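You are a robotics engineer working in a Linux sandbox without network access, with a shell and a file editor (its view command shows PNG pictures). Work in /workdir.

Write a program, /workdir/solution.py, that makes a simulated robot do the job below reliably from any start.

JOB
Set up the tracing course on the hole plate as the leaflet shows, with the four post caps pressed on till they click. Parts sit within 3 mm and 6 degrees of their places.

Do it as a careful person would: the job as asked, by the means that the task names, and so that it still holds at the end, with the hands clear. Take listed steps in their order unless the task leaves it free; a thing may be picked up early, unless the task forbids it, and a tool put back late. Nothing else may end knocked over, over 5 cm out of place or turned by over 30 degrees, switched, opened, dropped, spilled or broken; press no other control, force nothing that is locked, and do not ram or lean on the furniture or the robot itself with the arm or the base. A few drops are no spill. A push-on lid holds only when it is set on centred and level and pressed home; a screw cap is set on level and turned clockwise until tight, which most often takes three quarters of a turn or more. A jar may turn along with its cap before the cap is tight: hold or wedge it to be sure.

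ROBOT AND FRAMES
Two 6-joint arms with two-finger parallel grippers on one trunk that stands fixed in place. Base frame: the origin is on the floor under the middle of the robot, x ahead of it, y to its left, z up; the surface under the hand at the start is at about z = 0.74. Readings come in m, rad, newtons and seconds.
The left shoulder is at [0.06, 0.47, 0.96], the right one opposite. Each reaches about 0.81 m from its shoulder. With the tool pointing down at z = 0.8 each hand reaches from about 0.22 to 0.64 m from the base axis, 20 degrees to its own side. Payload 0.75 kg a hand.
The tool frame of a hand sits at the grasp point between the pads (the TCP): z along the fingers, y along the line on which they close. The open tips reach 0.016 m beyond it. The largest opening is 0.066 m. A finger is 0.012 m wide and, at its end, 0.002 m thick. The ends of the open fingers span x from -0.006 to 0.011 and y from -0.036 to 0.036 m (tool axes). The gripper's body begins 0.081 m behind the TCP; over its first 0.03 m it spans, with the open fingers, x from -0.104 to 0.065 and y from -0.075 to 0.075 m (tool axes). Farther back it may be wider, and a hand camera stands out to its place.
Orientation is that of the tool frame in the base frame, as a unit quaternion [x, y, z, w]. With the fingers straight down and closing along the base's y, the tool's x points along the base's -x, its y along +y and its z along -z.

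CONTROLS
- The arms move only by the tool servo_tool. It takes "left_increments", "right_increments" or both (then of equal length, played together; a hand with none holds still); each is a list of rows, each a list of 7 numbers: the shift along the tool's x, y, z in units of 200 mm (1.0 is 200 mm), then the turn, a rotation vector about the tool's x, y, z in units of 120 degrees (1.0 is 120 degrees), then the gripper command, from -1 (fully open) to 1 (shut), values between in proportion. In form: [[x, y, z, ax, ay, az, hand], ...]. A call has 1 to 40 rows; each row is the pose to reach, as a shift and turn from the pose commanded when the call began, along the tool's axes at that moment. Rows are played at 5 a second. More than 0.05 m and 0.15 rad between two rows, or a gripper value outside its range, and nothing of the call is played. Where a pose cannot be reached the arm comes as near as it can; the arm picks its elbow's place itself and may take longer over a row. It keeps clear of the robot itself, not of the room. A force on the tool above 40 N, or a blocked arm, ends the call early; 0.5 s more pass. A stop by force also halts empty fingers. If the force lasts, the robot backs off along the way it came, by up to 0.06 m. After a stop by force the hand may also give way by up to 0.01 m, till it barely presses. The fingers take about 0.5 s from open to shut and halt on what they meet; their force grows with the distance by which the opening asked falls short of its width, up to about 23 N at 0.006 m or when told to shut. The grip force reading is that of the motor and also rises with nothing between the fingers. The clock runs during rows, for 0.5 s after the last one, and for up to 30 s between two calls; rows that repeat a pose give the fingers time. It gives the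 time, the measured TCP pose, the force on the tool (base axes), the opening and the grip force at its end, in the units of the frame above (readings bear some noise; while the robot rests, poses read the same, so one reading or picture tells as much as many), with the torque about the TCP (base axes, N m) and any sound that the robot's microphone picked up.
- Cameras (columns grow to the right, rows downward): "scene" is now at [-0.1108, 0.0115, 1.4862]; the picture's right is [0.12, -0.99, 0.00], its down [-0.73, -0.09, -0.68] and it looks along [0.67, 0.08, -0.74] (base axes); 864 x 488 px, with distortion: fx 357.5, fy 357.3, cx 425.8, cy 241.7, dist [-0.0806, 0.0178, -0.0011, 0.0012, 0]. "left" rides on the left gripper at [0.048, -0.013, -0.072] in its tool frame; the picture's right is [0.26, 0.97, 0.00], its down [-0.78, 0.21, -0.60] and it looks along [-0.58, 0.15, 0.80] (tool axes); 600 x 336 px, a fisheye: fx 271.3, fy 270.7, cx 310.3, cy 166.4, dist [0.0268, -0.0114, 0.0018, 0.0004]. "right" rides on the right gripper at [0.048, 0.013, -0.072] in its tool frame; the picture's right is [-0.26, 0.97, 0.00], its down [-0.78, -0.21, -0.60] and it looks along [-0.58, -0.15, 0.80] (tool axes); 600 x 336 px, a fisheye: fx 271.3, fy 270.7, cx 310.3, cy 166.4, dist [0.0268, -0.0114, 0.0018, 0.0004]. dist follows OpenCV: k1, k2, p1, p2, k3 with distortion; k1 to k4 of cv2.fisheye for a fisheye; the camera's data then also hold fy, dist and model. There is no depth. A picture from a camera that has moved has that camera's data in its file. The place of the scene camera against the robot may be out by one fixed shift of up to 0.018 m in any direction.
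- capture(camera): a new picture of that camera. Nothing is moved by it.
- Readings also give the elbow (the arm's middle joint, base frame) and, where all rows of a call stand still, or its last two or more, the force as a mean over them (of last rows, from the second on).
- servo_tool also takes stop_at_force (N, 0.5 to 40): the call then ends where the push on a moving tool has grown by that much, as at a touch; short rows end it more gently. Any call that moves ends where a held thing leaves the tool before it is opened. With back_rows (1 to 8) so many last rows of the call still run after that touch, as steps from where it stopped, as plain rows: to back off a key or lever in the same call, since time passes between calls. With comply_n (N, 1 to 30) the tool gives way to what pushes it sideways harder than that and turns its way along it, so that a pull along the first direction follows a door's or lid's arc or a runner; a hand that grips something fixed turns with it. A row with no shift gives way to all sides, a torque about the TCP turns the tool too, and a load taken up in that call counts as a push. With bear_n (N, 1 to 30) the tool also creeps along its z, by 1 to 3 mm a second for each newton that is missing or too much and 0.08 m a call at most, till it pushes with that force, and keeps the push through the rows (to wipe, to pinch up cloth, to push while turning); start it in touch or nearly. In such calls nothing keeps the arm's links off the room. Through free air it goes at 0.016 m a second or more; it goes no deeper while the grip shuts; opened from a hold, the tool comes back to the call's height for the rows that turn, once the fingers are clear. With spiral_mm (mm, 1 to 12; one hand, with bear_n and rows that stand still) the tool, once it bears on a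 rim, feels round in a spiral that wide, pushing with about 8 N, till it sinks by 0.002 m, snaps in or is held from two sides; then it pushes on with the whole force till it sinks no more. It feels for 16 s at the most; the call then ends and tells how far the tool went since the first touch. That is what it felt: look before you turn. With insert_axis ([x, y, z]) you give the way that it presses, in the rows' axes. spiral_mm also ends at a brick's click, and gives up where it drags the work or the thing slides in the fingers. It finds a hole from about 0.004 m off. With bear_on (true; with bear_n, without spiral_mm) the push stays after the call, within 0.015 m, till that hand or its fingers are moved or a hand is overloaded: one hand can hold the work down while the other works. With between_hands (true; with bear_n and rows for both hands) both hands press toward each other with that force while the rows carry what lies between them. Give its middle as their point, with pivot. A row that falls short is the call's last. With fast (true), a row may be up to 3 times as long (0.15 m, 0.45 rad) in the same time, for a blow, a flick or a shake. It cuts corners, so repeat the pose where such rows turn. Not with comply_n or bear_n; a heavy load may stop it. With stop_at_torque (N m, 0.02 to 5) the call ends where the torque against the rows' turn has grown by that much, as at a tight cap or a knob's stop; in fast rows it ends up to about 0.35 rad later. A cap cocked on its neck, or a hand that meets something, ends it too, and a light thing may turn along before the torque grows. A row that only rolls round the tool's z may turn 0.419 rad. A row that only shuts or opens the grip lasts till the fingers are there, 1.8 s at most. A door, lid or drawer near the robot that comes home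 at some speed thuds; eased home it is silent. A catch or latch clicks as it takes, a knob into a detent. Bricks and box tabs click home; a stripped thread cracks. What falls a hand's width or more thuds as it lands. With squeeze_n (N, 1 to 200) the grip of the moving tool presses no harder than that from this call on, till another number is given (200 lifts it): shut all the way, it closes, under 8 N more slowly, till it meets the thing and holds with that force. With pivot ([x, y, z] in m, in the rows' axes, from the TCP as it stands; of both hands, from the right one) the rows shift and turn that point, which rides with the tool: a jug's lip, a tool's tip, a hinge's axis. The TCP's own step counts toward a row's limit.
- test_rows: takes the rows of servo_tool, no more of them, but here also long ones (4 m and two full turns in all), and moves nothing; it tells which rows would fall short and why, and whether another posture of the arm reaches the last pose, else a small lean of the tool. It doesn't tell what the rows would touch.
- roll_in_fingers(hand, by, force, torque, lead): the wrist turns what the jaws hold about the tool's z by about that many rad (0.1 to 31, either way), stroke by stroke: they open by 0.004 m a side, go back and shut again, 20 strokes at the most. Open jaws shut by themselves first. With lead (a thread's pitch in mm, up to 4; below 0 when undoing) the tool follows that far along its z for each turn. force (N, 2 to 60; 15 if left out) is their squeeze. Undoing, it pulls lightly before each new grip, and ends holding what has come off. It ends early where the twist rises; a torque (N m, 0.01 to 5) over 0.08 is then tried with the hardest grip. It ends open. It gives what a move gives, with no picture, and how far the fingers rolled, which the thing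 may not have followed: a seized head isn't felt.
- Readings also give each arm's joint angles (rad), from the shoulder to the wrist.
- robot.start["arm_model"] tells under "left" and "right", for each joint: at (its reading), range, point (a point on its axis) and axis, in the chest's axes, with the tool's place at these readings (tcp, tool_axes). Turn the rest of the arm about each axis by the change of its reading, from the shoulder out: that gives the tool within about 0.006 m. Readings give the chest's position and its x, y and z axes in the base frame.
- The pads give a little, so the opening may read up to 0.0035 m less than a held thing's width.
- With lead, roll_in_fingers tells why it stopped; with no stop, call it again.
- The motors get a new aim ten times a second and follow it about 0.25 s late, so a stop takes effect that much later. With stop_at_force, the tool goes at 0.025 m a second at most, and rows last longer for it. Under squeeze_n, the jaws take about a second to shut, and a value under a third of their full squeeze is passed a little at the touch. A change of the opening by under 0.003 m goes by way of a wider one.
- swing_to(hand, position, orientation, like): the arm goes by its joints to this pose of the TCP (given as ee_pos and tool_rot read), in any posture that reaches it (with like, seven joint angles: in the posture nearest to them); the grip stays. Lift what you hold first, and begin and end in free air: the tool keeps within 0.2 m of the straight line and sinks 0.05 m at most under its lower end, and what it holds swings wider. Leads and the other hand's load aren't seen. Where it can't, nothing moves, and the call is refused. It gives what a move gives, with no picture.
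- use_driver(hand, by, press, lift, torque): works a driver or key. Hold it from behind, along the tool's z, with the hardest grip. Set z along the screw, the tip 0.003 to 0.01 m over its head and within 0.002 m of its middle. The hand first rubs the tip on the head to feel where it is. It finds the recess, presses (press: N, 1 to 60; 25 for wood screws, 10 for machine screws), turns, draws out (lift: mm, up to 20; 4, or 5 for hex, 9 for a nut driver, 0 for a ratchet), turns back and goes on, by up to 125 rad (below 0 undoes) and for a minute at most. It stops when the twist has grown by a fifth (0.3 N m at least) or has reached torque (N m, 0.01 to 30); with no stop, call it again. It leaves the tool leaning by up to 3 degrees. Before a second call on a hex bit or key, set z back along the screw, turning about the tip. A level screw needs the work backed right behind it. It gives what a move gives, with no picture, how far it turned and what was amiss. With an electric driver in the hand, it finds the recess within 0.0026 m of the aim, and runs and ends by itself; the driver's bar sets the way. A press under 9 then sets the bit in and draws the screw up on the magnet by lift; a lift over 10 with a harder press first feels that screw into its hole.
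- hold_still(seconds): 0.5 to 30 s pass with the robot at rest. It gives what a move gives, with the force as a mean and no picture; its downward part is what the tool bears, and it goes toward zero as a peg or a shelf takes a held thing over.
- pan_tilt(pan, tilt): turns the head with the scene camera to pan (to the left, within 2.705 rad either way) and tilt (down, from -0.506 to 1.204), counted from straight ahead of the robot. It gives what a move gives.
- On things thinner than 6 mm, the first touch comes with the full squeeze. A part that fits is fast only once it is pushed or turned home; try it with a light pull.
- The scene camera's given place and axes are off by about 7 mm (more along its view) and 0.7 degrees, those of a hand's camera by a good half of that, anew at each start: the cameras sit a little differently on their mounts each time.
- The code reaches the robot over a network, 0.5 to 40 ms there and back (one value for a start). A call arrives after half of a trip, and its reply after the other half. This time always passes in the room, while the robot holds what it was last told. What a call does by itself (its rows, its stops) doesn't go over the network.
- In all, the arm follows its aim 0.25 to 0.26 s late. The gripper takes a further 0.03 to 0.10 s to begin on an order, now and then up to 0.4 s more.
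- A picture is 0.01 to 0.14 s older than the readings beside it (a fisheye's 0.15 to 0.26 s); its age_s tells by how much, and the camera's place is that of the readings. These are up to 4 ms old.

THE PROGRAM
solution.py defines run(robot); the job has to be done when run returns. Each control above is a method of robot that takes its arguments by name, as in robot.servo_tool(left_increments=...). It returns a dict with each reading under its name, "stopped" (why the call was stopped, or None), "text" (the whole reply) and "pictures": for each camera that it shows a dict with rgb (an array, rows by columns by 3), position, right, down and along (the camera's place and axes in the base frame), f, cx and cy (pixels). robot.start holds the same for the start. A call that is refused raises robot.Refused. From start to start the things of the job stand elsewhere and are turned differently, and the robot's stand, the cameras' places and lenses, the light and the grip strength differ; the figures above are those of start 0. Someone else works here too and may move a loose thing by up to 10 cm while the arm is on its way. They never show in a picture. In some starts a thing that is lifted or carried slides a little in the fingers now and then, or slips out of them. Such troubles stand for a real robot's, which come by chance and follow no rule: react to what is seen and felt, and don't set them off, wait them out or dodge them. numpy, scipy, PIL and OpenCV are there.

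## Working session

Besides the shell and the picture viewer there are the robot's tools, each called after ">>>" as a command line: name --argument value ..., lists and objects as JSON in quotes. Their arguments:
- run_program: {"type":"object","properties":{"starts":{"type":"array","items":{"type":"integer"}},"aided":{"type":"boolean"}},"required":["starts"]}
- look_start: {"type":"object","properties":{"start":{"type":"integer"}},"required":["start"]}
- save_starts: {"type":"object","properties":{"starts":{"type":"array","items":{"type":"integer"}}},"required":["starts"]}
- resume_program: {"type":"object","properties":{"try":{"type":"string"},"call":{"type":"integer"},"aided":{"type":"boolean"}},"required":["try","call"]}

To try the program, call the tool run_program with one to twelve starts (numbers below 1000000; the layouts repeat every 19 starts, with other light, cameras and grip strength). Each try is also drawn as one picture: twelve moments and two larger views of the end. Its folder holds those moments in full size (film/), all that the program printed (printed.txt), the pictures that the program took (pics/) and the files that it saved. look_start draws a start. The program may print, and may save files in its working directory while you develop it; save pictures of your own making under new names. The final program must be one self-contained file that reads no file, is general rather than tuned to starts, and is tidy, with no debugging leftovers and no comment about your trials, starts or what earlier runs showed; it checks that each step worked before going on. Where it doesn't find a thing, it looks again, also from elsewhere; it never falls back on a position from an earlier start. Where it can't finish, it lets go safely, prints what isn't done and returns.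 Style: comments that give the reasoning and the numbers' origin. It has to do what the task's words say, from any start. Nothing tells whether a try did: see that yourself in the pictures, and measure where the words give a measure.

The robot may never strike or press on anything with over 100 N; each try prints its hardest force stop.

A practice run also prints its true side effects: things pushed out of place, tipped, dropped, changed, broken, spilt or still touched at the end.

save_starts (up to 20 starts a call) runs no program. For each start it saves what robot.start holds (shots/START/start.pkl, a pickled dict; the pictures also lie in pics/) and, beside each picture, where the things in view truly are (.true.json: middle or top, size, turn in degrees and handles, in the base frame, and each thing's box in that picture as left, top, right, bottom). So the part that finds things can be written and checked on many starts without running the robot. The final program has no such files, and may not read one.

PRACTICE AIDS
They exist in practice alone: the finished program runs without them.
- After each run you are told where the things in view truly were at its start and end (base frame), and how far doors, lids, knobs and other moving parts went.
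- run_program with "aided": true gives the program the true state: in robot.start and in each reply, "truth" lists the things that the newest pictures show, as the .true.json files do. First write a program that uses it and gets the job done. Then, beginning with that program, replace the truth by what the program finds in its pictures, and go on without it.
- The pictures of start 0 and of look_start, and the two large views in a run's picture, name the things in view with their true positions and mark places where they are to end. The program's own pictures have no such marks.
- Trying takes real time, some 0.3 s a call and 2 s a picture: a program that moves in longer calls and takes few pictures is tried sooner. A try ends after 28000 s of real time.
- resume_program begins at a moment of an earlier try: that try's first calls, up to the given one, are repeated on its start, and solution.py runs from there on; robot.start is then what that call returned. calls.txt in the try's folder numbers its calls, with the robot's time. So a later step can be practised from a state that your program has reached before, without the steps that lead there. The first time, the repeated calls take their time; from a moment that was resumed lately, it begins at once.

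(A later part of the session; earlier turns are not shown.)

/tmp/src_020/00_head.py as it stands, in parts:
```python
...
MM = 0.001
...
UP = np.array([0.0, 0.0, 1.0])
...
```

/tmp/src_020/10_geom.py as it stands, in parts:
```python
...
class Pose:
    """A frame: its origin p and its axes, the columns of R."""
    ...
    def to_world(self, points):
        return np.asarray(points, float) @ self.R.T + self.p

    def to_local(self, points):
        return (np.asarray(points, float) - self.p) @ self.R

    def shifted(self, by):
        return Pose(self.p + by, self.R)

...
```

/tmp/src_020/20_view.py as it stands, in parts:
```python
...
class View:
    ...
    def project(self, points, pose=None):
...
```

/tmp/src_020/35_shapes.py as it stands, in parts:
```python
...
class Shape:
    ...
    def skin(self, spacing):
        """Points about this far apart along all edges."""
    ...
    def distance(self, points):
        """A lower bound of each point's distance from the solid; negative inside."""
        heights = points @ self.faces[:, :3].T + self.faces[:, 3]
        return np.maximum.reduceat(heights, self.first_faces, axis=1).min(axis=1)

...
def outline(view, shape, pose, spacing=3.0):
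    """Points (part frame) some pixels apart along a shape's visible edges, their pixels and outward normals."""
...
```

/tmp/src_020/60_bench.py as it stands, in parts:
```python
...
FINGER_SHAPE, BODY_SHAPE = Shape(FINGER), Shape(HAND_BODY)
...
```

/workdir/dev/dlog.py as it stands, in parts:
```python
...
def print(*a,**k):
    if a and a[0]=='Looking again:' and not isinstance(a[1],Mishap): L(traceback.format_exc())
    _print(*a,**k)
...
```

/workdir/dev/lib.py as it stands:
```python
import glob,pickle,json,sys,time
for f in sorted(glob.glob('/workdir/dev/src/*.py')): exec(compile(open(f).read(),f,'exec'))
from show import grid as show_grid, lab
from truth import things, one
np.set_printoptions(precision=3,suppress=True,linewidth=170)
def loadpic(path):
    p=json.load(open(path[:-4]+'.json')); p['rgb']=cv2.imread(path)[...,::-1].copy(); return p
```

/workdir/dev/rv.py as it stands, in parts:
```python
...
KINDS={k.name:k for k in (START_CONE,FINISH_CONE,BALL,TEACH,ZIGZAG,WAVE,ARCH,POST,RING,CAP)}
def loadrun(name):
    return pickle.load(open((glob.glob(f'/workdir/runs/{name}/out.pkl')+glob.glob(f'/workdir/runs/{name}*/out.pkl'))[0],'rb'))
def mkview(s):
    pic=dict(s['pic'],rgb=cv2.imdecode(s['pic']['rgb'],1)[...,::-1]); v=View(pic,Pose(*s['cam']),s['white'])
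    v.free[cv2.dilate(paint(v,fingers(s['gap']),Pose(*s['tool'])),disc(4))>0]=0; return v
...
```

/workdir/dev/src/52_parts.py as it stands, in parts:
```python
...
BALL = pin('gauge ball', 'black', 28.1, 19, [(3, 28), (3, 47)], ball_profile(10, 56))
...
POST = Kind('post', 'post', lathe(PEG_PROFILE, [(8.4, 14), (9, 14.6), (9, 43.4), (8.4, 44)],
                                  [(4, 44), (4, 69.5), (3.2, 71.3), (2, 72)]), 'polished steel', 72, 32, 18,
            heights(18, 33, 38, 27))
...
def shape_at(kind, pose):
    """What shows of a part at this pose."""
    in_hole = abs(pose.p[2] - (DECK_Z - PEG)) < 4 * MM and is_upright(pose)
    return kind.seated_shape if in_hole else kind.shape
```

```bash
cd /workdir/runs; show(){ grep -vE "^    #[0-9]+ plate \(|^    review" $1/log.txt | cut -c1-${3:-240} | sed -n "$2"; }; grep -B6 -A1 "left the tool; the commanded pose is now the measured one'" 021_start29/log.txt | cut -c1-200; echo; show 021_start31 '/t=.* ring/,$p' 200 | grep -v "^    cap" | head -90
```

```text
    #71 check [ 0.2 -0.1  0.1] [-0.1  0.1  0. ] 0.62
t=166 zigzag contour at B4-E4 left tilt 50 pad [ 0.  0. 61.] cost 3.9 from [494 284 769] to [460 -53 792] q [ 42  44  80 -47  82 130] [ 66  65  33 -50  71  85] open [19. 19.]
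    #72 spot [-2.2 -4.6  0. ] [ 1.2  1.2 -0.1] 0.64
    #73 spot [-0.2 -1.6 -0. ] [0.1 0.3 0.2] 0.59
      settle rot [0.2 0.3 0.1] -0.1,-0.1,-2.6|-1 -0.2,-0.5,2.0|1 -1.0,0.5,-0.3|-1 0.7,-0.9,-0.9|-0 -0.3,0.3,0.1|-0
    #74 spot [-0.1 -0.9 -0.1] [ 0.7 -0.2  0.2] 0.57
      >> 501.2 ['stopped in row 4 (left hand): the held thing left the tool; the commanded pose is now the measured one']
!! MISHAP the left arm was stopped: stopped in row 4 (left hand): the held thing left the tool; the commanded pose is now the measured one

t=711 ring at E1 left tilt 45 pad [0.  0.  7.8] cost 2.4 from [380 237 762] to [523 -18 800] q [  20   46   88   33   81 -146] [ 38  56  58  47  40 -71] open [34. 34.]
    #103 spot [-1.1  0.6 -0.1] [0. 0. 0.] 0.69
    #104 spot [-0.6 -1.4 -0.3] [0. 0. 0.] 0.75
    #105 inhand [ 0.8  1.  -0.1] [0.3 0.1 0. ] 0.68 gap 17.6
    #106 inhand [ 0.7  0.1 -0.2] [-0.1  0.1 -0. ] 0.76 gap 17.6
    #106 seat [ 0.8 -2.7 -0.7] holes 0 nb [ 0.8 -2.7 -0.7]
      thread aim [ 0.  0. 14.] got [ 1.9  0.4 18.4] sink 20.0 rot [-0.3 -0.3  0. ] F [ 3 -2  8] 1.0,-0.3,8.8|1 -0.1,-0.4,4.7|1 0.8,-1.3,5.0|3 0.6,-1.9,4.9|3 0.7,-1.8,4.4|5
    #107 inhand [ 0.9  0.3 -0.5] [-0.2 -0.1  0. ] 0.79 gap 17.6
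    #107 seat [0. 0. 0.] holes 0 nb None
      thread aim [-0.3 -0.  14. ] got [ 1.   1.4 17.5] sink 20.0 rot [ 0.  -0.1  0.1] F [-1  0  7] -0.5,0.7,3.3|-1 0.7,-0.1,3.3|1 0.7,-1.4,3.6|2 1.6,-1.0,3.5|4
    #108 inhand [ 0.1 -0.  -0. ] [-0.1 -0.2  0. ] 0.79 gap 17.6
    #108 seat [ 0.8 -2.5 -0.6] holes 0 nb [ 0.8 -2.5 -0.6]
      thread aim [-0.3 -0.3 14. ] got [ 1.   0.1 18. ] sink 20.0 rot [-0.4 -1.2  0. ] F [-4  4  8] -0.6,-0.3,3.8|0 0.7,-1.3,4.0|2 0.9,-1.0,4.0|3 0.6,-1.2,4.0|5
    #109 inhand [ 0.3 -0.  -0.1] [-0.  -0.1 -0. ] 0.79 gap 17.6
    #109 seat [ 0.8 -2.4 -0.6] holes 0 nb [ 0.8 -2.4 -0.6]
      thread aim [-0.9 -0.4 14. ] got [-0.   0.3 17.8] sink 20.0 rot [-0.4  0.2  0.1] F [-7  6  9] 1.5,-0.5,7.7|1 0.0,-0.7,3.9|1 1.5,-1.1,3.9|3 0.8,-0.8,3.8|5
    #110 inhand [ 0.  -0.1  0.1] [-0.1 -0.3  0. ] 0.77 gap 17.6
    #110 seat [ 0. -0.  0.] holes 0 nb None
      thread aim [-0.9 -0.9 14. ] got [ 1.2  0.1 17.4] sink 20.0 rot [-0.5  0.4 -0.4] F [-2  2  9] 0.5,-0.8,5.2|-0 0.5,-0.6,3.1|1 1.0,-1.0,3.1|2 0.8,-1.4,3.3|4 1.3,-1.9,3.4|4
    #111 inhand [ 1.6  0.2 -0.5] [-0.1 -0.2 -0. ] 0.76 gap 17.6
    #111 seat [ 0.8 -2.6 -0.4] holes 0 nb [ 0.8 -2.6 -0.4]
      thread aim [-0.9 -0.9 14. ] got [-0.3 -0.4 17.2] sink 20.0 rot [-0.1 -0.4 -0.1] F [-8  6  8] 0.5,-0.6,4.4|-1 0.7,-0.5,3.3|1 1.3,-0.6,3.3|2 0.6,-0.6,3.2|5
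    #112 inhand [-0.4  0.1  0.1] [ 0.1 -0.1  0. ] 0.70 gap 17.5
    #112 seat [ 1.  -2.6 -0.4] holes 0 nb [ 1.  -2.6 -0.4]
      thread aim [-1.8  0.3 14. ] got [-1.   0.7 17.4] sink 20.0 rot [-0.2  0.3  0.6] F [-7  7  9] -0.3,-0.3,5.4|-0 0.6,-0.5,3.6|1 0.3,-0.9,3.6|3 0.6,-0.7,3.4|5
    #113 inhand [ 0.4 -0.1 -0.1] [ 0.1 -0.1  0. ] 0.74 gap 17.5
    #113 seat [ 0.8 -3.  -0.9] holes 0 nb [ 0.8 -3.  -0.9]
      thread aim [-0.6 -1.8 14. ] got [-0.3 -1.  17.9] sink 20.0 rot [-0.7 -0.2  0.1] F [-7  6  7] 1.2,0.1,6.6|1 0.9,0.0,3.9|2 0.9,-0.2,3.9|4
    #114 inhand [-0.2  0.1  0.1] [ 0.  -0.1  0. ] 0.71 gap 17.5
    #114 seat [ 0.8 -2.7 -0.6] holes 0 nb [ 0.8 -2.7 -0.6]
      thread aim [-2.1 -0.9 14. ] got [-0.1  0.7 17.5] sink 20.0 rot [0.1 0.  0.5] F [-6  5 10] 0.1,-0.1,3.9|-1 1.3,-0.8,3.5|1 1.3,-1.2,3.6|2 1.3,-1.5,3.3|4 2.0,-1.7,3.5|5
    #115 inhand [-0.5 -0.1  0.2] [-0.1 -0.2  0. ] 0.78 gap 17.5
    #115 seat [ 0.9 -3.9 -1.2] holes 0 nb [ 0.9 -3.9 -1.2]
      thread aim [-2.1 -0.9 14. ] got [-0.5  0.2 18.3] sink 20.0 rot [-0.3 -0.8  0.2] F [-6  5 10] 1.1,0.2,4.3|-0 1.5,-0.6,4.4|2 1.5,-1.4,4.5|3 1.3,-1.4,4.3|5
    #116 inhand [ 1.2  0.1 -0.4] [ 0.1 -0.2  0. ] 0.74 gap 17.5
    #116 seat [ 0. -0.  0.] holes 0 nb None
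!! MISHAP the ring does not go in
      thread aim [-271.9  -95.7  -36.4] got [-272.1  -95.5  -35.5] sink 20.0 rot [ -0.1  -0.5 -69.8] F [-4  3 11] -0.3,0.4,4.9|0 0.2,0.3,0.9|1 0.2,0.3,0.9|3 0.3,0.2,1.0|5
      put_back aim [-272.1  -95.5  -40.9] got [-272.   -95.4  -36.2] sink 20.0 rot [ -0.1  -0.8 -69.8] F [-1  4 16] 0.0,0.0,4.8|10
    #124 plate None
survey #133 plate [439.1   3.5 762. ] 30.2 front 0.290 back 0.610 boards [([465.3, 275.3], 1), ([484.4, -284.1], 0)]
t=871 ring at E1 left tilt -30 pad [0.  0.  7.8] cost 2.5 from [386 239 762] to [521 -18 800] q [34 47 77  2 85  3] [ 41  61  41  22  55 132] open [34. 29.]
    #133 spot [-1.9  3.7 -0. ] [0. 0. 0.] 0.83
    #134 spot [ 0.1 -1.3 -0.4] [0. 0. 0.] 0.80
!! MISHAP the ring was not there for the fingers to take
    #142 plate None
survey #151 plate [440.1   3.7 762. ] 30.3 front 0.290 back 0.610 boards [([469.3, 278.3], 0), ([484.5, -283.9], 0)]
t=957 ring at E1 left tilt 45 pad [0.  0.  7.8] cost 3.0 from [404 229 762] to [522 -18 800] q [  20   49   80   33   85 -144] [ 38  56  58  47  40 -72] open [34. 34.]
    #151 spot [-1.7  2.6 -0. ] [0. 0. 0.] 0.46
    #152 spot [ 2.9 -1.7 -0. ] [0. 0. 0.] 0.25
!! MISHAP the ring is not between the fingers
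    #157 plate None
survey #169 plate [440.9   3.8 762. ] 30.4 front 0.290 back 0.610 boards [([470.0, 279.1], 0), ([484.8, -283.7], 0)]
t=1038 ring at E1 left tilt -30 pad [0.  0.  7.8] cost 3.2 from [403 232 762] to [523 -18 800] q [34 50 71  2 89  3] [ 41  61  41  22  56 132] open [34. 29.]
    #169 spot [-1.4  0.5 -0. ] [0. 0. 0.] 0.46
    #170 spot [-0.4 -0.9 -0.1] [0. 0. 0.] 0.31
!! MISHAP the ring is not between the fingers
survey #187 plate [439.8   4.6 762. ] 30.3 front 0.290 back 0.610 boards [([469.3, 279.7], 0), ([484.7, -283.8], 0)]
t=1120 ring at E1 left tilt -45 pad [0.  0.  7.8] cost 3.0 from [402 224 762] to [522 -17 800] q [ 55  45  92 -42  72 -41] [ 38  55  60  49  39 106] open [34. 34.]
    #187 spot [ 1.2 -0.8  0.1] [0. 0. 0.] 0.36
!! MISHAP the ring is not where it was
    #195 plate None
survey #204 plate [439.1   4.1 762. ] 30.3 front 0.290 back 0.610 boards [([467.8, 279.7], 0), ([484.6, -283.9], 0)]
t=1195 stage ring left tilt 15 pad [0.  0.  7.8] cost 0.4 from [401 226 762] to [325  80 740] q [ 35  25 116   3  24  -8] [ 55  35 103   3  27  -7] open [34. 34.]
    #204 spot [ 2.6  2.2 -0. ] [0. 0. 0.] 0.49
    #205 spot [ 1.3 -2.4  0.2] [0. 0. 0.] 0.33
!! MISHAP the ring is not between the fingers
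    #213 plate None
survey #222 plate [440.    3.7 762. ] 30.3 front 0.290 back 0.610 boards [([469.2, 277.9], 0), ([484.5, -283.8], 0)]
t=1277 ring at E1 left tilt 45 pad [0.  0.  7.8] cost 3.7 from [405 228 762] to [522 -18 800] q [  20   50   79   33   85 -143] [ 38  56  58  47  39 -72] open [34. 34.]
    #222 spot [-3.1  3.  -0.1] [0. 0. 0.] 0.50
    #223 spot [ 1.8 -0.4 -0.2] [0. 0. 0.] 0.11
!! MISHAP the ring is not between the fingers
end t=1331 real 1873 cpu 111
```

```bash
cd /workdir/runs; show(){ grep -vE "^    #[0-9]+ plate \(|^    review" $1/log.txt | cut -c1-${3:-240} | sed -n "$2"; };  show 021_start32 '/t=.* ring at E1/,/no ring/p' 200 | head -20; echo;  show 021_start33 '/t=.* cap at/,$p' 220 | grep -B9 -A3 MISHAP; echo; show 021_start37 '1,/no gauge/p' 220 | head -60
```

```text
t=620 ring at E1 left tilt -35 pad [0.  0.  7.8] cost 2.1 from [284 263 762] to [ 390 -138  800] q [ 42  37 101   1  77   1] [ 58  58  49  15  40 154] open [34. 34.]
    #98 spot [0.4 0.  0.1] [0. 0. 0.] 0.76
    #99 spot [-0.7 -0.5 -0.7] [0. 0. 0.] 0.84
    #100 inhand [0.4 0.2 1.7] [0. 0. 0.] 0.61 gap 18.8
    #101 inhand [ 0.  -0.1  0.2] [ 0.1 -0.  -0. ] 0.66 gap 18.8
    #101 seat [-0.1 -0.2 -0.1] holes 3 nb [-0.1 -0.1  0.3]
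      thread aim [ 0.  0. 14.] got [-0.  -0.2 13.6] sink 20.0 rot [ 0.3 -0.4 -0.3] F [-4  5  3] 0.3,-1.3,7.8|1 -0.3,0.3,0.5|0 0.2,0.0,-0.4|0
      press aim [-0.  -0.2 -2.5] got [-1.5 -0.5  1.2] sink 20.0 rot [ 0.   0.  -0.4] F [-4  8  7] 0.4,-1.2,10.6|-0 1.0,-1.1,8.3|2 0.2,-0.3,3.5|2 0.7,-1.3,3.7|5
    #102 seat [ 0.1 -0.1 -0.2] holes 6 nb [ 0.1 -0.2 -0. ]
    #102 check [-0.2 -0.1  5.6] [ 0. -0.  0.] 0.59
!! MISHAP the ring is not home
    #115 plate None
survey #119 plate [445.7 -71.9 762. ] -85.8 front 0.224 back 0.562 boards [([375.1, 233.7], 3), ([435.4, -323.5], 1)]
    cap [357, -400, 762]; cap [355, -299, 762]; cap [356, -349, 761]; cap [354, -249, 762]
!! MISHAP no ring is to be seen

    #137 spot [ 0.8 -1.   0.1] [0. 0. 0.] 0.78
    #138 spot [0.4 0.1 0. ] [0. 0. 0.] 0.81
    #139 inhand [ 3.1 -0.3 -3.4] [-0.1  0.1  0. ] 0.66 gap 16.9
    #140 inhand [-0.2 -0.5  0.7] [ 0.2  0.1 -0. ] 0.62 gap 16.9
    #140 seat [ 1.3 -0.7 -0.4] holes 3 nb [ 0.2 -0.3 -0.1]
      thread aim [0. 0. 5.] got [2.1 0.7 6.8] sink 11.0 rot [-0.1  0.8  0.3] F [-4 -6 10] 0.5,0.7,5.8|1 0.8,1.1,2.2|2 0.7,1.4,2.1|3 1.4,1.7,1.8|6
      press aim [ 2.1  0.7 -8. ] got [3.5 1.1 3.1] sink 11.0 rot [-0.5  1.5  0.2] F [-4 -5 25] 1.4,1.2,14.8|9 1.9,1.9,14.9|11 0.8,1.4,14.4|14 1.3,1.7,13.8|16 1.1,1.1,12.2|17 1.1,1.1,11.9|20 1.0,1.1,11.1|22
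    #141 seat [ 0.3  0.  -0.3] holes 4 nb [ 0.4 -0.2 -0.5]
    #141 check [-0.   0.2  4.6] [-0. -0.  0.] 0.50
!! MISHAP the cap is not home
survey #158 plate [439.2 -52.  762. ] 72.0 front 0.288 back 0.620 boards [([492.2, -330.4], 0), ([493.9, 217.1], 1)]
    cap [363, -90, 813]
t=1036 cap at B4 right tilt 30 pad [ 0.  0. 10.] cost 0.6 from [363 -90 813] to [364 -90 809] q [ 54  22 111 -20  18  29] [ 54  23 111 -20  17  30] open [32. 32.]
    #158 spot [-1.2  2.2 -0. ] [0. 0. 0.] 0.54
    #159 spot [ 1.7 -1.4  0.3] [0. 0. 0.] 0.47
    #160 spot [-0.2  0.  -0.2] [0. 0. 0.] 0.50
      press aim [ 0.3  1.1 -8. ] got [ 1.8 -1.1 -1. ] sink 11.0 rot [0.4 2.1 1.3] F [ -4 -10  29] 0.9,0.5,9.9|1 1.2,0.7,8.4|3 1.9,0.0,7.9|5 2.2,-0.1,7.8|8 2.6,0.2,7.6|11 2.7,-0.1,7.3|13 2.6,-0.3,7.2|16 2.6,-0.5,7.2|19 2.
    #161 seat [ 0.2  0.  -0.2] holes 6 nb [ 0.4 -0.1  0.2]
    #161 check [-0.   0.1  2. ] [-0. -0. -0.] 0.76
!! MISHAP the cap is not home
survey #178 plate [438.9 -52.2 762. ] 72.1 front 0.285 back 0.621 boards [([493.4, -331.1], 0), ([494.0, 216.9], 1)]
    cap [364, -91, 810]
t=1119 cap at B4 right tilt 15 pad [ 0.  0. 12.] cost 1.0 from [364 -91 810] to [363 -91 809] q [53 28 97 -8 41 27] [54 28 97 -8 41 27] open [32. 32.]

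left [-0.5 -0.1  0.2  1.   1.8 -0.5] [ 9.3 -1.  -5.2] [-0.3  0.5  0.   0.   0.  -0. ]
right [-0.5 -0.1  0.4  1.3  1.4 -5.2] [-1.9 -1.3  5.1] [ 0.1 -0.1 -0.1  0.  -0.  -0.1]
survey #32 plate [493.8 -42.9 762. ] 145.4 front 0.285 back 0.648 boards [([479.0, -330.3], 0), ([479.2, 221.2], 0)]
    arch c [515, 221, 769]; wave c [570, 222, 769]; zigzag [460, 221, 769]; start  [326, -197, 750]L; finish [623, -319, 739]; gauge  [313, -89, 740]; teach  [623, -232, 740]; cap [400, -405, 761]; cap [399, -355, 761]; 
t=119 stage start cone right tilt 60 pad [ 0.  0. 23.] cost 3.7 from [ 326 -197  750] to [379  99 750] q [ 62  40  98 -28  63 -38] [  65   53   70  -20   30 -146] open [34. 34.]
    #32 spot [-0.9  1.1 -0. ] [-0.  -0.  -0.7] 0.69
      settle rot [ 0.3  0.3 -0.5] 1.6,1.6,3.3|2 1.7,1.4,3.2|4 0.7,-0.7,2.3|3 0.7,-1.6,1.4|2 1.6,-1.1,1.0|2 1.6,-0.8,1.2|2 1.3,-0.8,1.1|2 0.8,-0.9,1.3|2 0.6,-0.6,1.4|3 0.6,-0.4,1.1|3
    #33 spot [ 1.4  2.6 -0.1] [0.  0.  1.4] 0.06
!! MISHAP the start cone is not between the fingers
survey #50 plate [494.1 -44.7 762. ] 145.3 front 0.285 back 0.648 boards [([479.4, 220.9], 0), ([479.4, -330.1], 0)]
    arch c [515, 220, 770]; wave c [570, 222, 769]; zigzag [459, 221, 771]; finish [624, -319, 739]; gauge  [312, -89, 741]; teach  [624, -232, 739]; cap [400, -405, 761]; cap [401, -355, 760]; cap [400, -304, 762]; cap 
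t=252 start cone at A2 right tilt 48 pad [ 0.   0.  27.5] cost 1.9 from [ 339 -157  750] to [588 -85 748] q [ 66  54  76 -31  83 -37] [ 24  63  52  54  53 -91] open [34. 34.]
    #50 spot [-0.6  0.7  0. ] [-0.   0.   0.6] 0.55
    #51 spot [-0.8 -0.6 -0.1] [ 0.4  0.2 -1. ] 0.73
      >> 271.3 ['heard: thud, thud']
    #52 inhand [-0.2  0.3  0.5] [ 1.2 -1.4 -0. ] 0.75 gap 18.5
    #53 inhand [-0.1 -0.8 -0.1] [-1.4  0.7  0. ] 0.76 gap 18.5
    #53 seat [-0.8  2.7 -1. ] holes 11 nb None
      thread aim [0. 0. 8.] got [ 0.2 -0.4  7.5] sink 14.0 rot [-0.3  0.3 -0.3] F [-9 -4  3] 0.1,-0.5,5.9|0 0.3,0.1,1.2|0 0.4,0.2,-0.5|-0
      press aim [ 0.2 -0.4 -2.5] got [ 0.5 -0.9  0.1] sink 14.0 rot [ 0.  -0.2 -0.6] F [-3 -3  8] 0.3,-0.1,5.7|0 0.3,0.1,2.7|2 0.4,0.2,2.6|4
    #54 seat [-0.6  2.1 -1.1] holes 17 nb None
    #54 check [ 0.   0.1 -0.1] [-0.1  0.1  0. ] 0.68
t=297 finish cone at F3 right tilt 10 pad [ 0.  0. 23.] cost 0.3 from [ 624 -319  740] to [400  -6 748] q [16 54 60 -3 57 17] [54 51 64  0 55 -2] open [34. 34.]
    #55 spot [-1.2 -0.6  0.1] [0. 0. 0.] 0.73
    #56 spot [ 0.6  0.4 -0.3] [0. 0. 0.] 0.75
    #57 inhand [-1.2  0.   0.7] [ 0.1 -0.4  0. ] 0.72 gap 18.7
    #58 inhand [-0.1  0.3  0.1] [ 0.5  0.1 -0. ] 0.74 gap 18.7
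    #58 seat [-0.2  0.1  0. ] holes 9 nb None
      thread aim [0. 0. 8.] got [ 2.2 -1.2 15.1] sink 14.0 rot [ 0.2 -0.1  0. ] F [-2 -2  7] 2.3,1.1,7.6|2 2.2,1.1,7.1|4
    #59 inhand [-0.2 -0.4 -0.7] [-0.1  2.8 -0. ] 0.68 gap 18.7
    #59 seat [-0.1 -0.1  0.2] holes 9 nb None
      thread aim [-0.3  0.1  8. ] got [-0.5  0.2  7.8] sink 14.0 rot [0.1 0.4 0.1] F [-3 -4  2] -0.9,-0.5,4.7|-0 -0.4,-0.1,-0.2|-1
      press aim [-0.5  0.2 -2.5] got [-0.4  0.7  0.4] sink 14.0 rot [0.1 0.5 0.2] F [-4 -4 11] -0.3,0.2,5.9|0 -0.2,0.3,3.0|2 -0.3,0.4,2.9|6
    #60 seat [-0.1 -0.   0.1] holes 17 nb None
    #60 check [ 0.3  0.1 -0.8] [-0.1  0.1 -0. ] 0.71
t=341 gauge ball at D3 right tilt 20 pad [ 0.  0. 23.] cost 0.0 from [312 -89 740] to [467 -49 748] q [ 56  29 111   4  19  -8] [46 47 74  0 39  1] open [34. 34.]
    #61 spot [9.5 0.6 0. ] [0. 0. 0.] 0.08
!! MISHAP the gauge ball is not where it was
survey #78 plate [493.7 -43.5 762. ] 145.3 front 0.285 back 0.648 boards [([479.1, 221.1], 0), ([479.0, -329.3], 0)]
    arch c [514, 221, 769]; wave c [569, 221, 768]; zigzag [460, 221, 768]; teach  [623, -232, 739]; cap [400, -404, 761]; cap [400, -354, 761]; cap [400, -303, 762]; cap [341, -201, 740]; ring [391, 256, 762]; ring [380
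!! MISHAP no gauge ball is to be seen
```

```bash
cd /workdir/dev; python3 rv.py 021_start37 32 33 50 51 52 53; grep -n "" ../runs/021_start37/calls.txt | sed -n '1,3p'; awk '$0 ~ /t=26[0-9]|t=27[0-3]| 26[0-9]\.| 27[0-3]\./' ../runs/021_start37/calls.txt | cut -c1-150 | head -20
```

```text
1:1 1.9 s swing_to
2:2 3.3 s swing_to
3:3 4.3 s pan_tilt
179 260.8 s hold_still
180 260.8 s capture
181 263.3 s servo_tool
182 266.2 s servo_tool
183 267.1 s servo_tool
184 267.8 s servo_tool
185 268.9 s hold_still
186 268.9 s capture
187 269.9 s servo_tool
188 271.3 s servo_tool
189 272.8 s servo_tool
```

View /tmp/g.png

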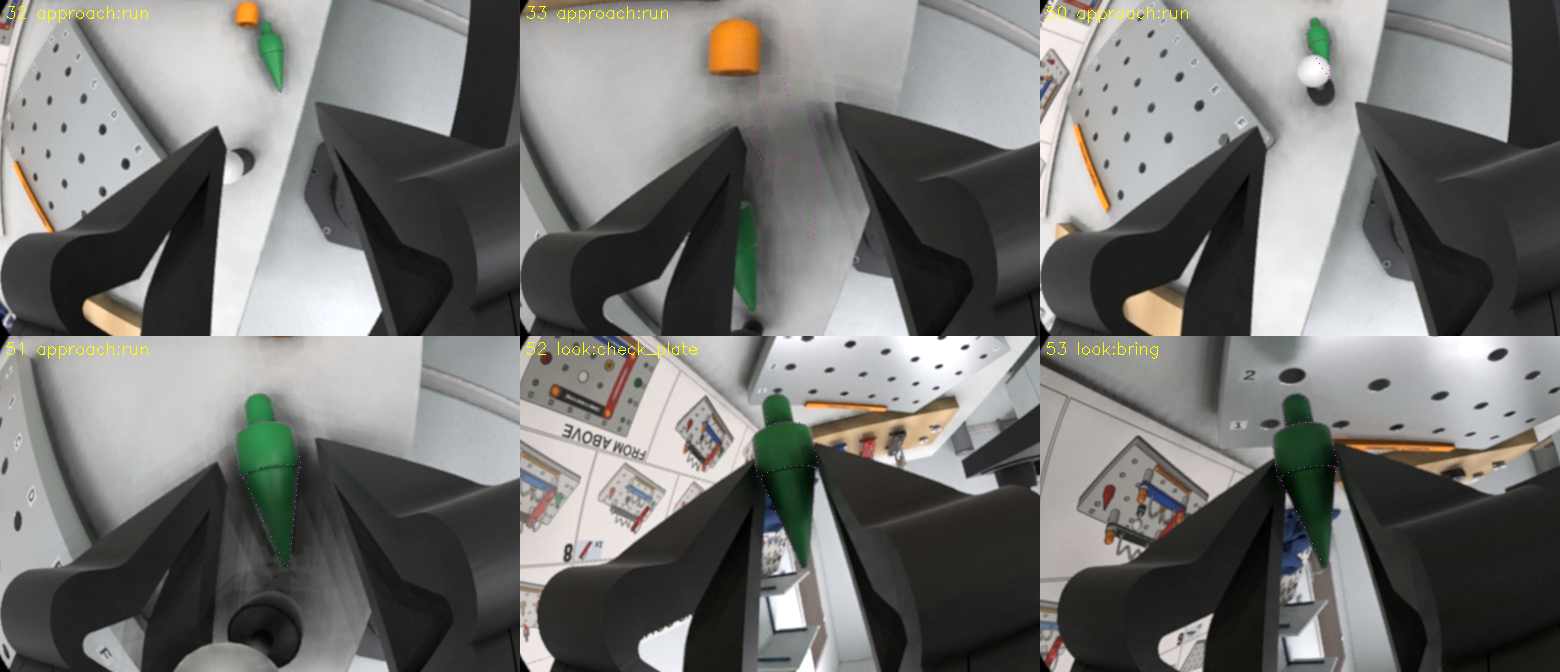

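```bash
cd /workdir/dev; cat > t_c.py <<'E'
from rv import *
d=loadrun('021_start37'); e=d['events'][1]; ball=[Pose(*p[1]) for p in e['parts'] if p[0]=='gauge ball'][0]
s=d['shots'][51]; T=Pose(*s['tool']); P=T.to_local(ball.to_world(BALL.shape.skin(1*MM))); print(T.to_local(ball.to_world([0,0,.056]))/MM,T.R[:,2])
for gap in (0.034,0.019):
    f=np.c_[P[:,0],np.abs(P[:,1])-gap/2,P[:,2]]; print(gap,FINGER_SHAPE.distance(f).min()/MM,BODY_SHAPE.distance(P).min()/MM)
v=mkview(s); print(v.project(ball.to_world([[0,0,.056],[0,0,.021],[0,0,0]])))
E
python3 t_c.py; grep -c "heard: thud" ../runs/02[01]_*/log.txt | grep -v ":0"; grep -h "heard" ../runs/02[01]_*/log.txt | sed 's/.*\[//' | sort | uniq -c; python3 rv.py 021_start31 105 106 107 110 116 134 p
```

```text
[  2.853  -7.592 -55.782] [ 0.312 -0.609 -0.729]
0.034 3.256818006570139 7.310696238359837
0.019 -3.8849676087415292 7.310696238359837
[[263.646 354.82 ]
 [305.622 287.345]
 [317.265 267.492]]
../runs/021_start37/log.txt:1
     48 'heard: snap']
      1 'heard: thud, thud']
```

View /tmp/g.png

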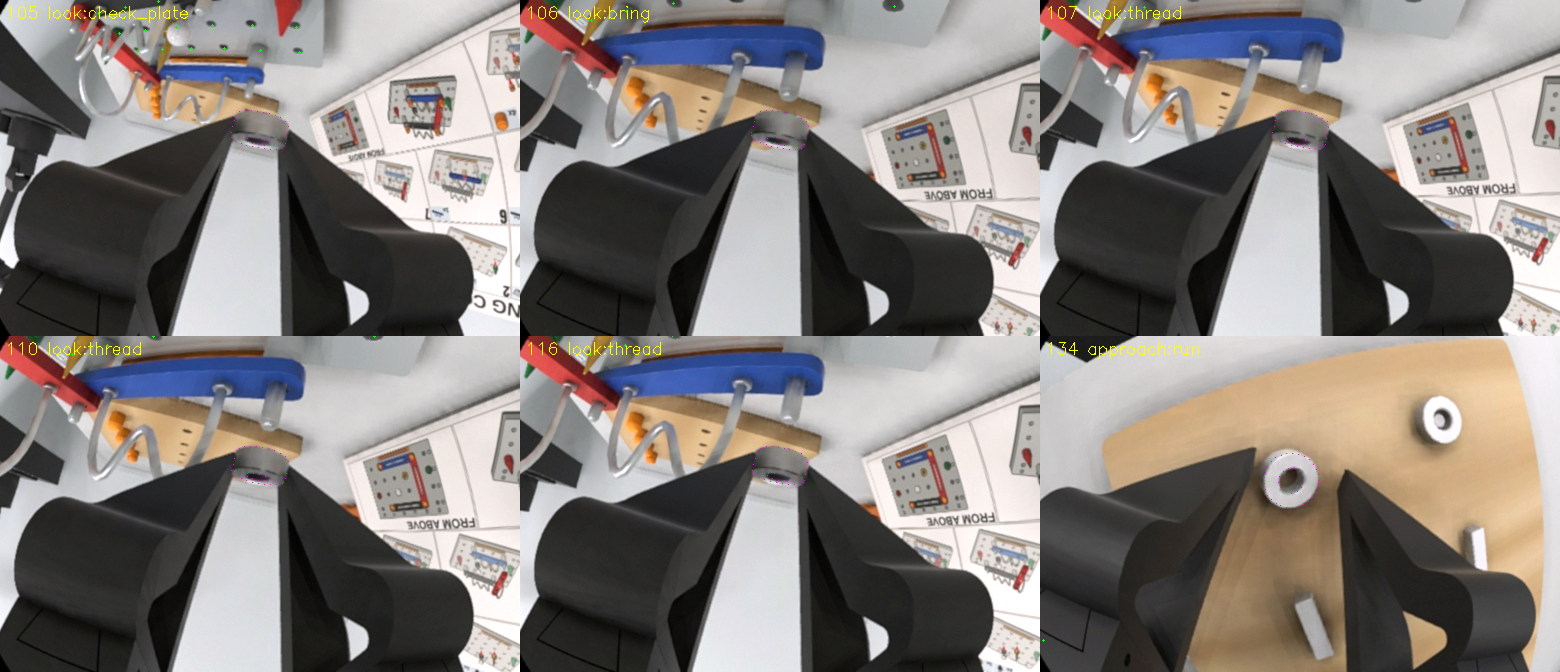

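```bash
cd /workdir/dev; cat > t_z.py <<'E'
from rv import *
d=loadrun(sys.argv[1]); ims=[]; box=[int(x) for x in sys.argv[2].split(',')]; sc=3
for n in map(int,sys.argv[3:]):
    s=d['shots'][n]; v=mkview(s); im=cv2.resize(np.clip(v.rgb[...,::-1]*1.15,0,255).astype(np.uint8),None,fx=sc,fy=sc,interpolation=cv2.INTER_CUBIC)
    P=lambda p:tuple(((p+0.5)*sc-0.5).round().astype(int).tolist())
    for k,new,old in s['fits']:
        for p in outline(v,shape_at(KINDS[k],Pose(*new)),Pose(*new),3)[1]: cv2.circle(im,P(p),1,(255,0,255),-1)
    if 'seat' in s:
        S=Pose(*s['seat']); k=s['fits'][0][0]; h={'ring':38,'cap':47}.get(k)
        if h:
            for p in outline(v,POST.seated_shape,S.shifted(-(h+14)*MM*UP),3)[1]: cv2.circle(im,P(p),1,(0,255,0),-1)
    ims.append(lab(np.ascontiguousarray(im[box[1]*sc:box[3]*sc,box[0]*sc:box[2]*sc]),str(n)))
show_grid(ims,3)
E
python3 t_z.py 021_start31 220,0,390,180 104 105 106 107 108 115
```

```text
(no output)
```

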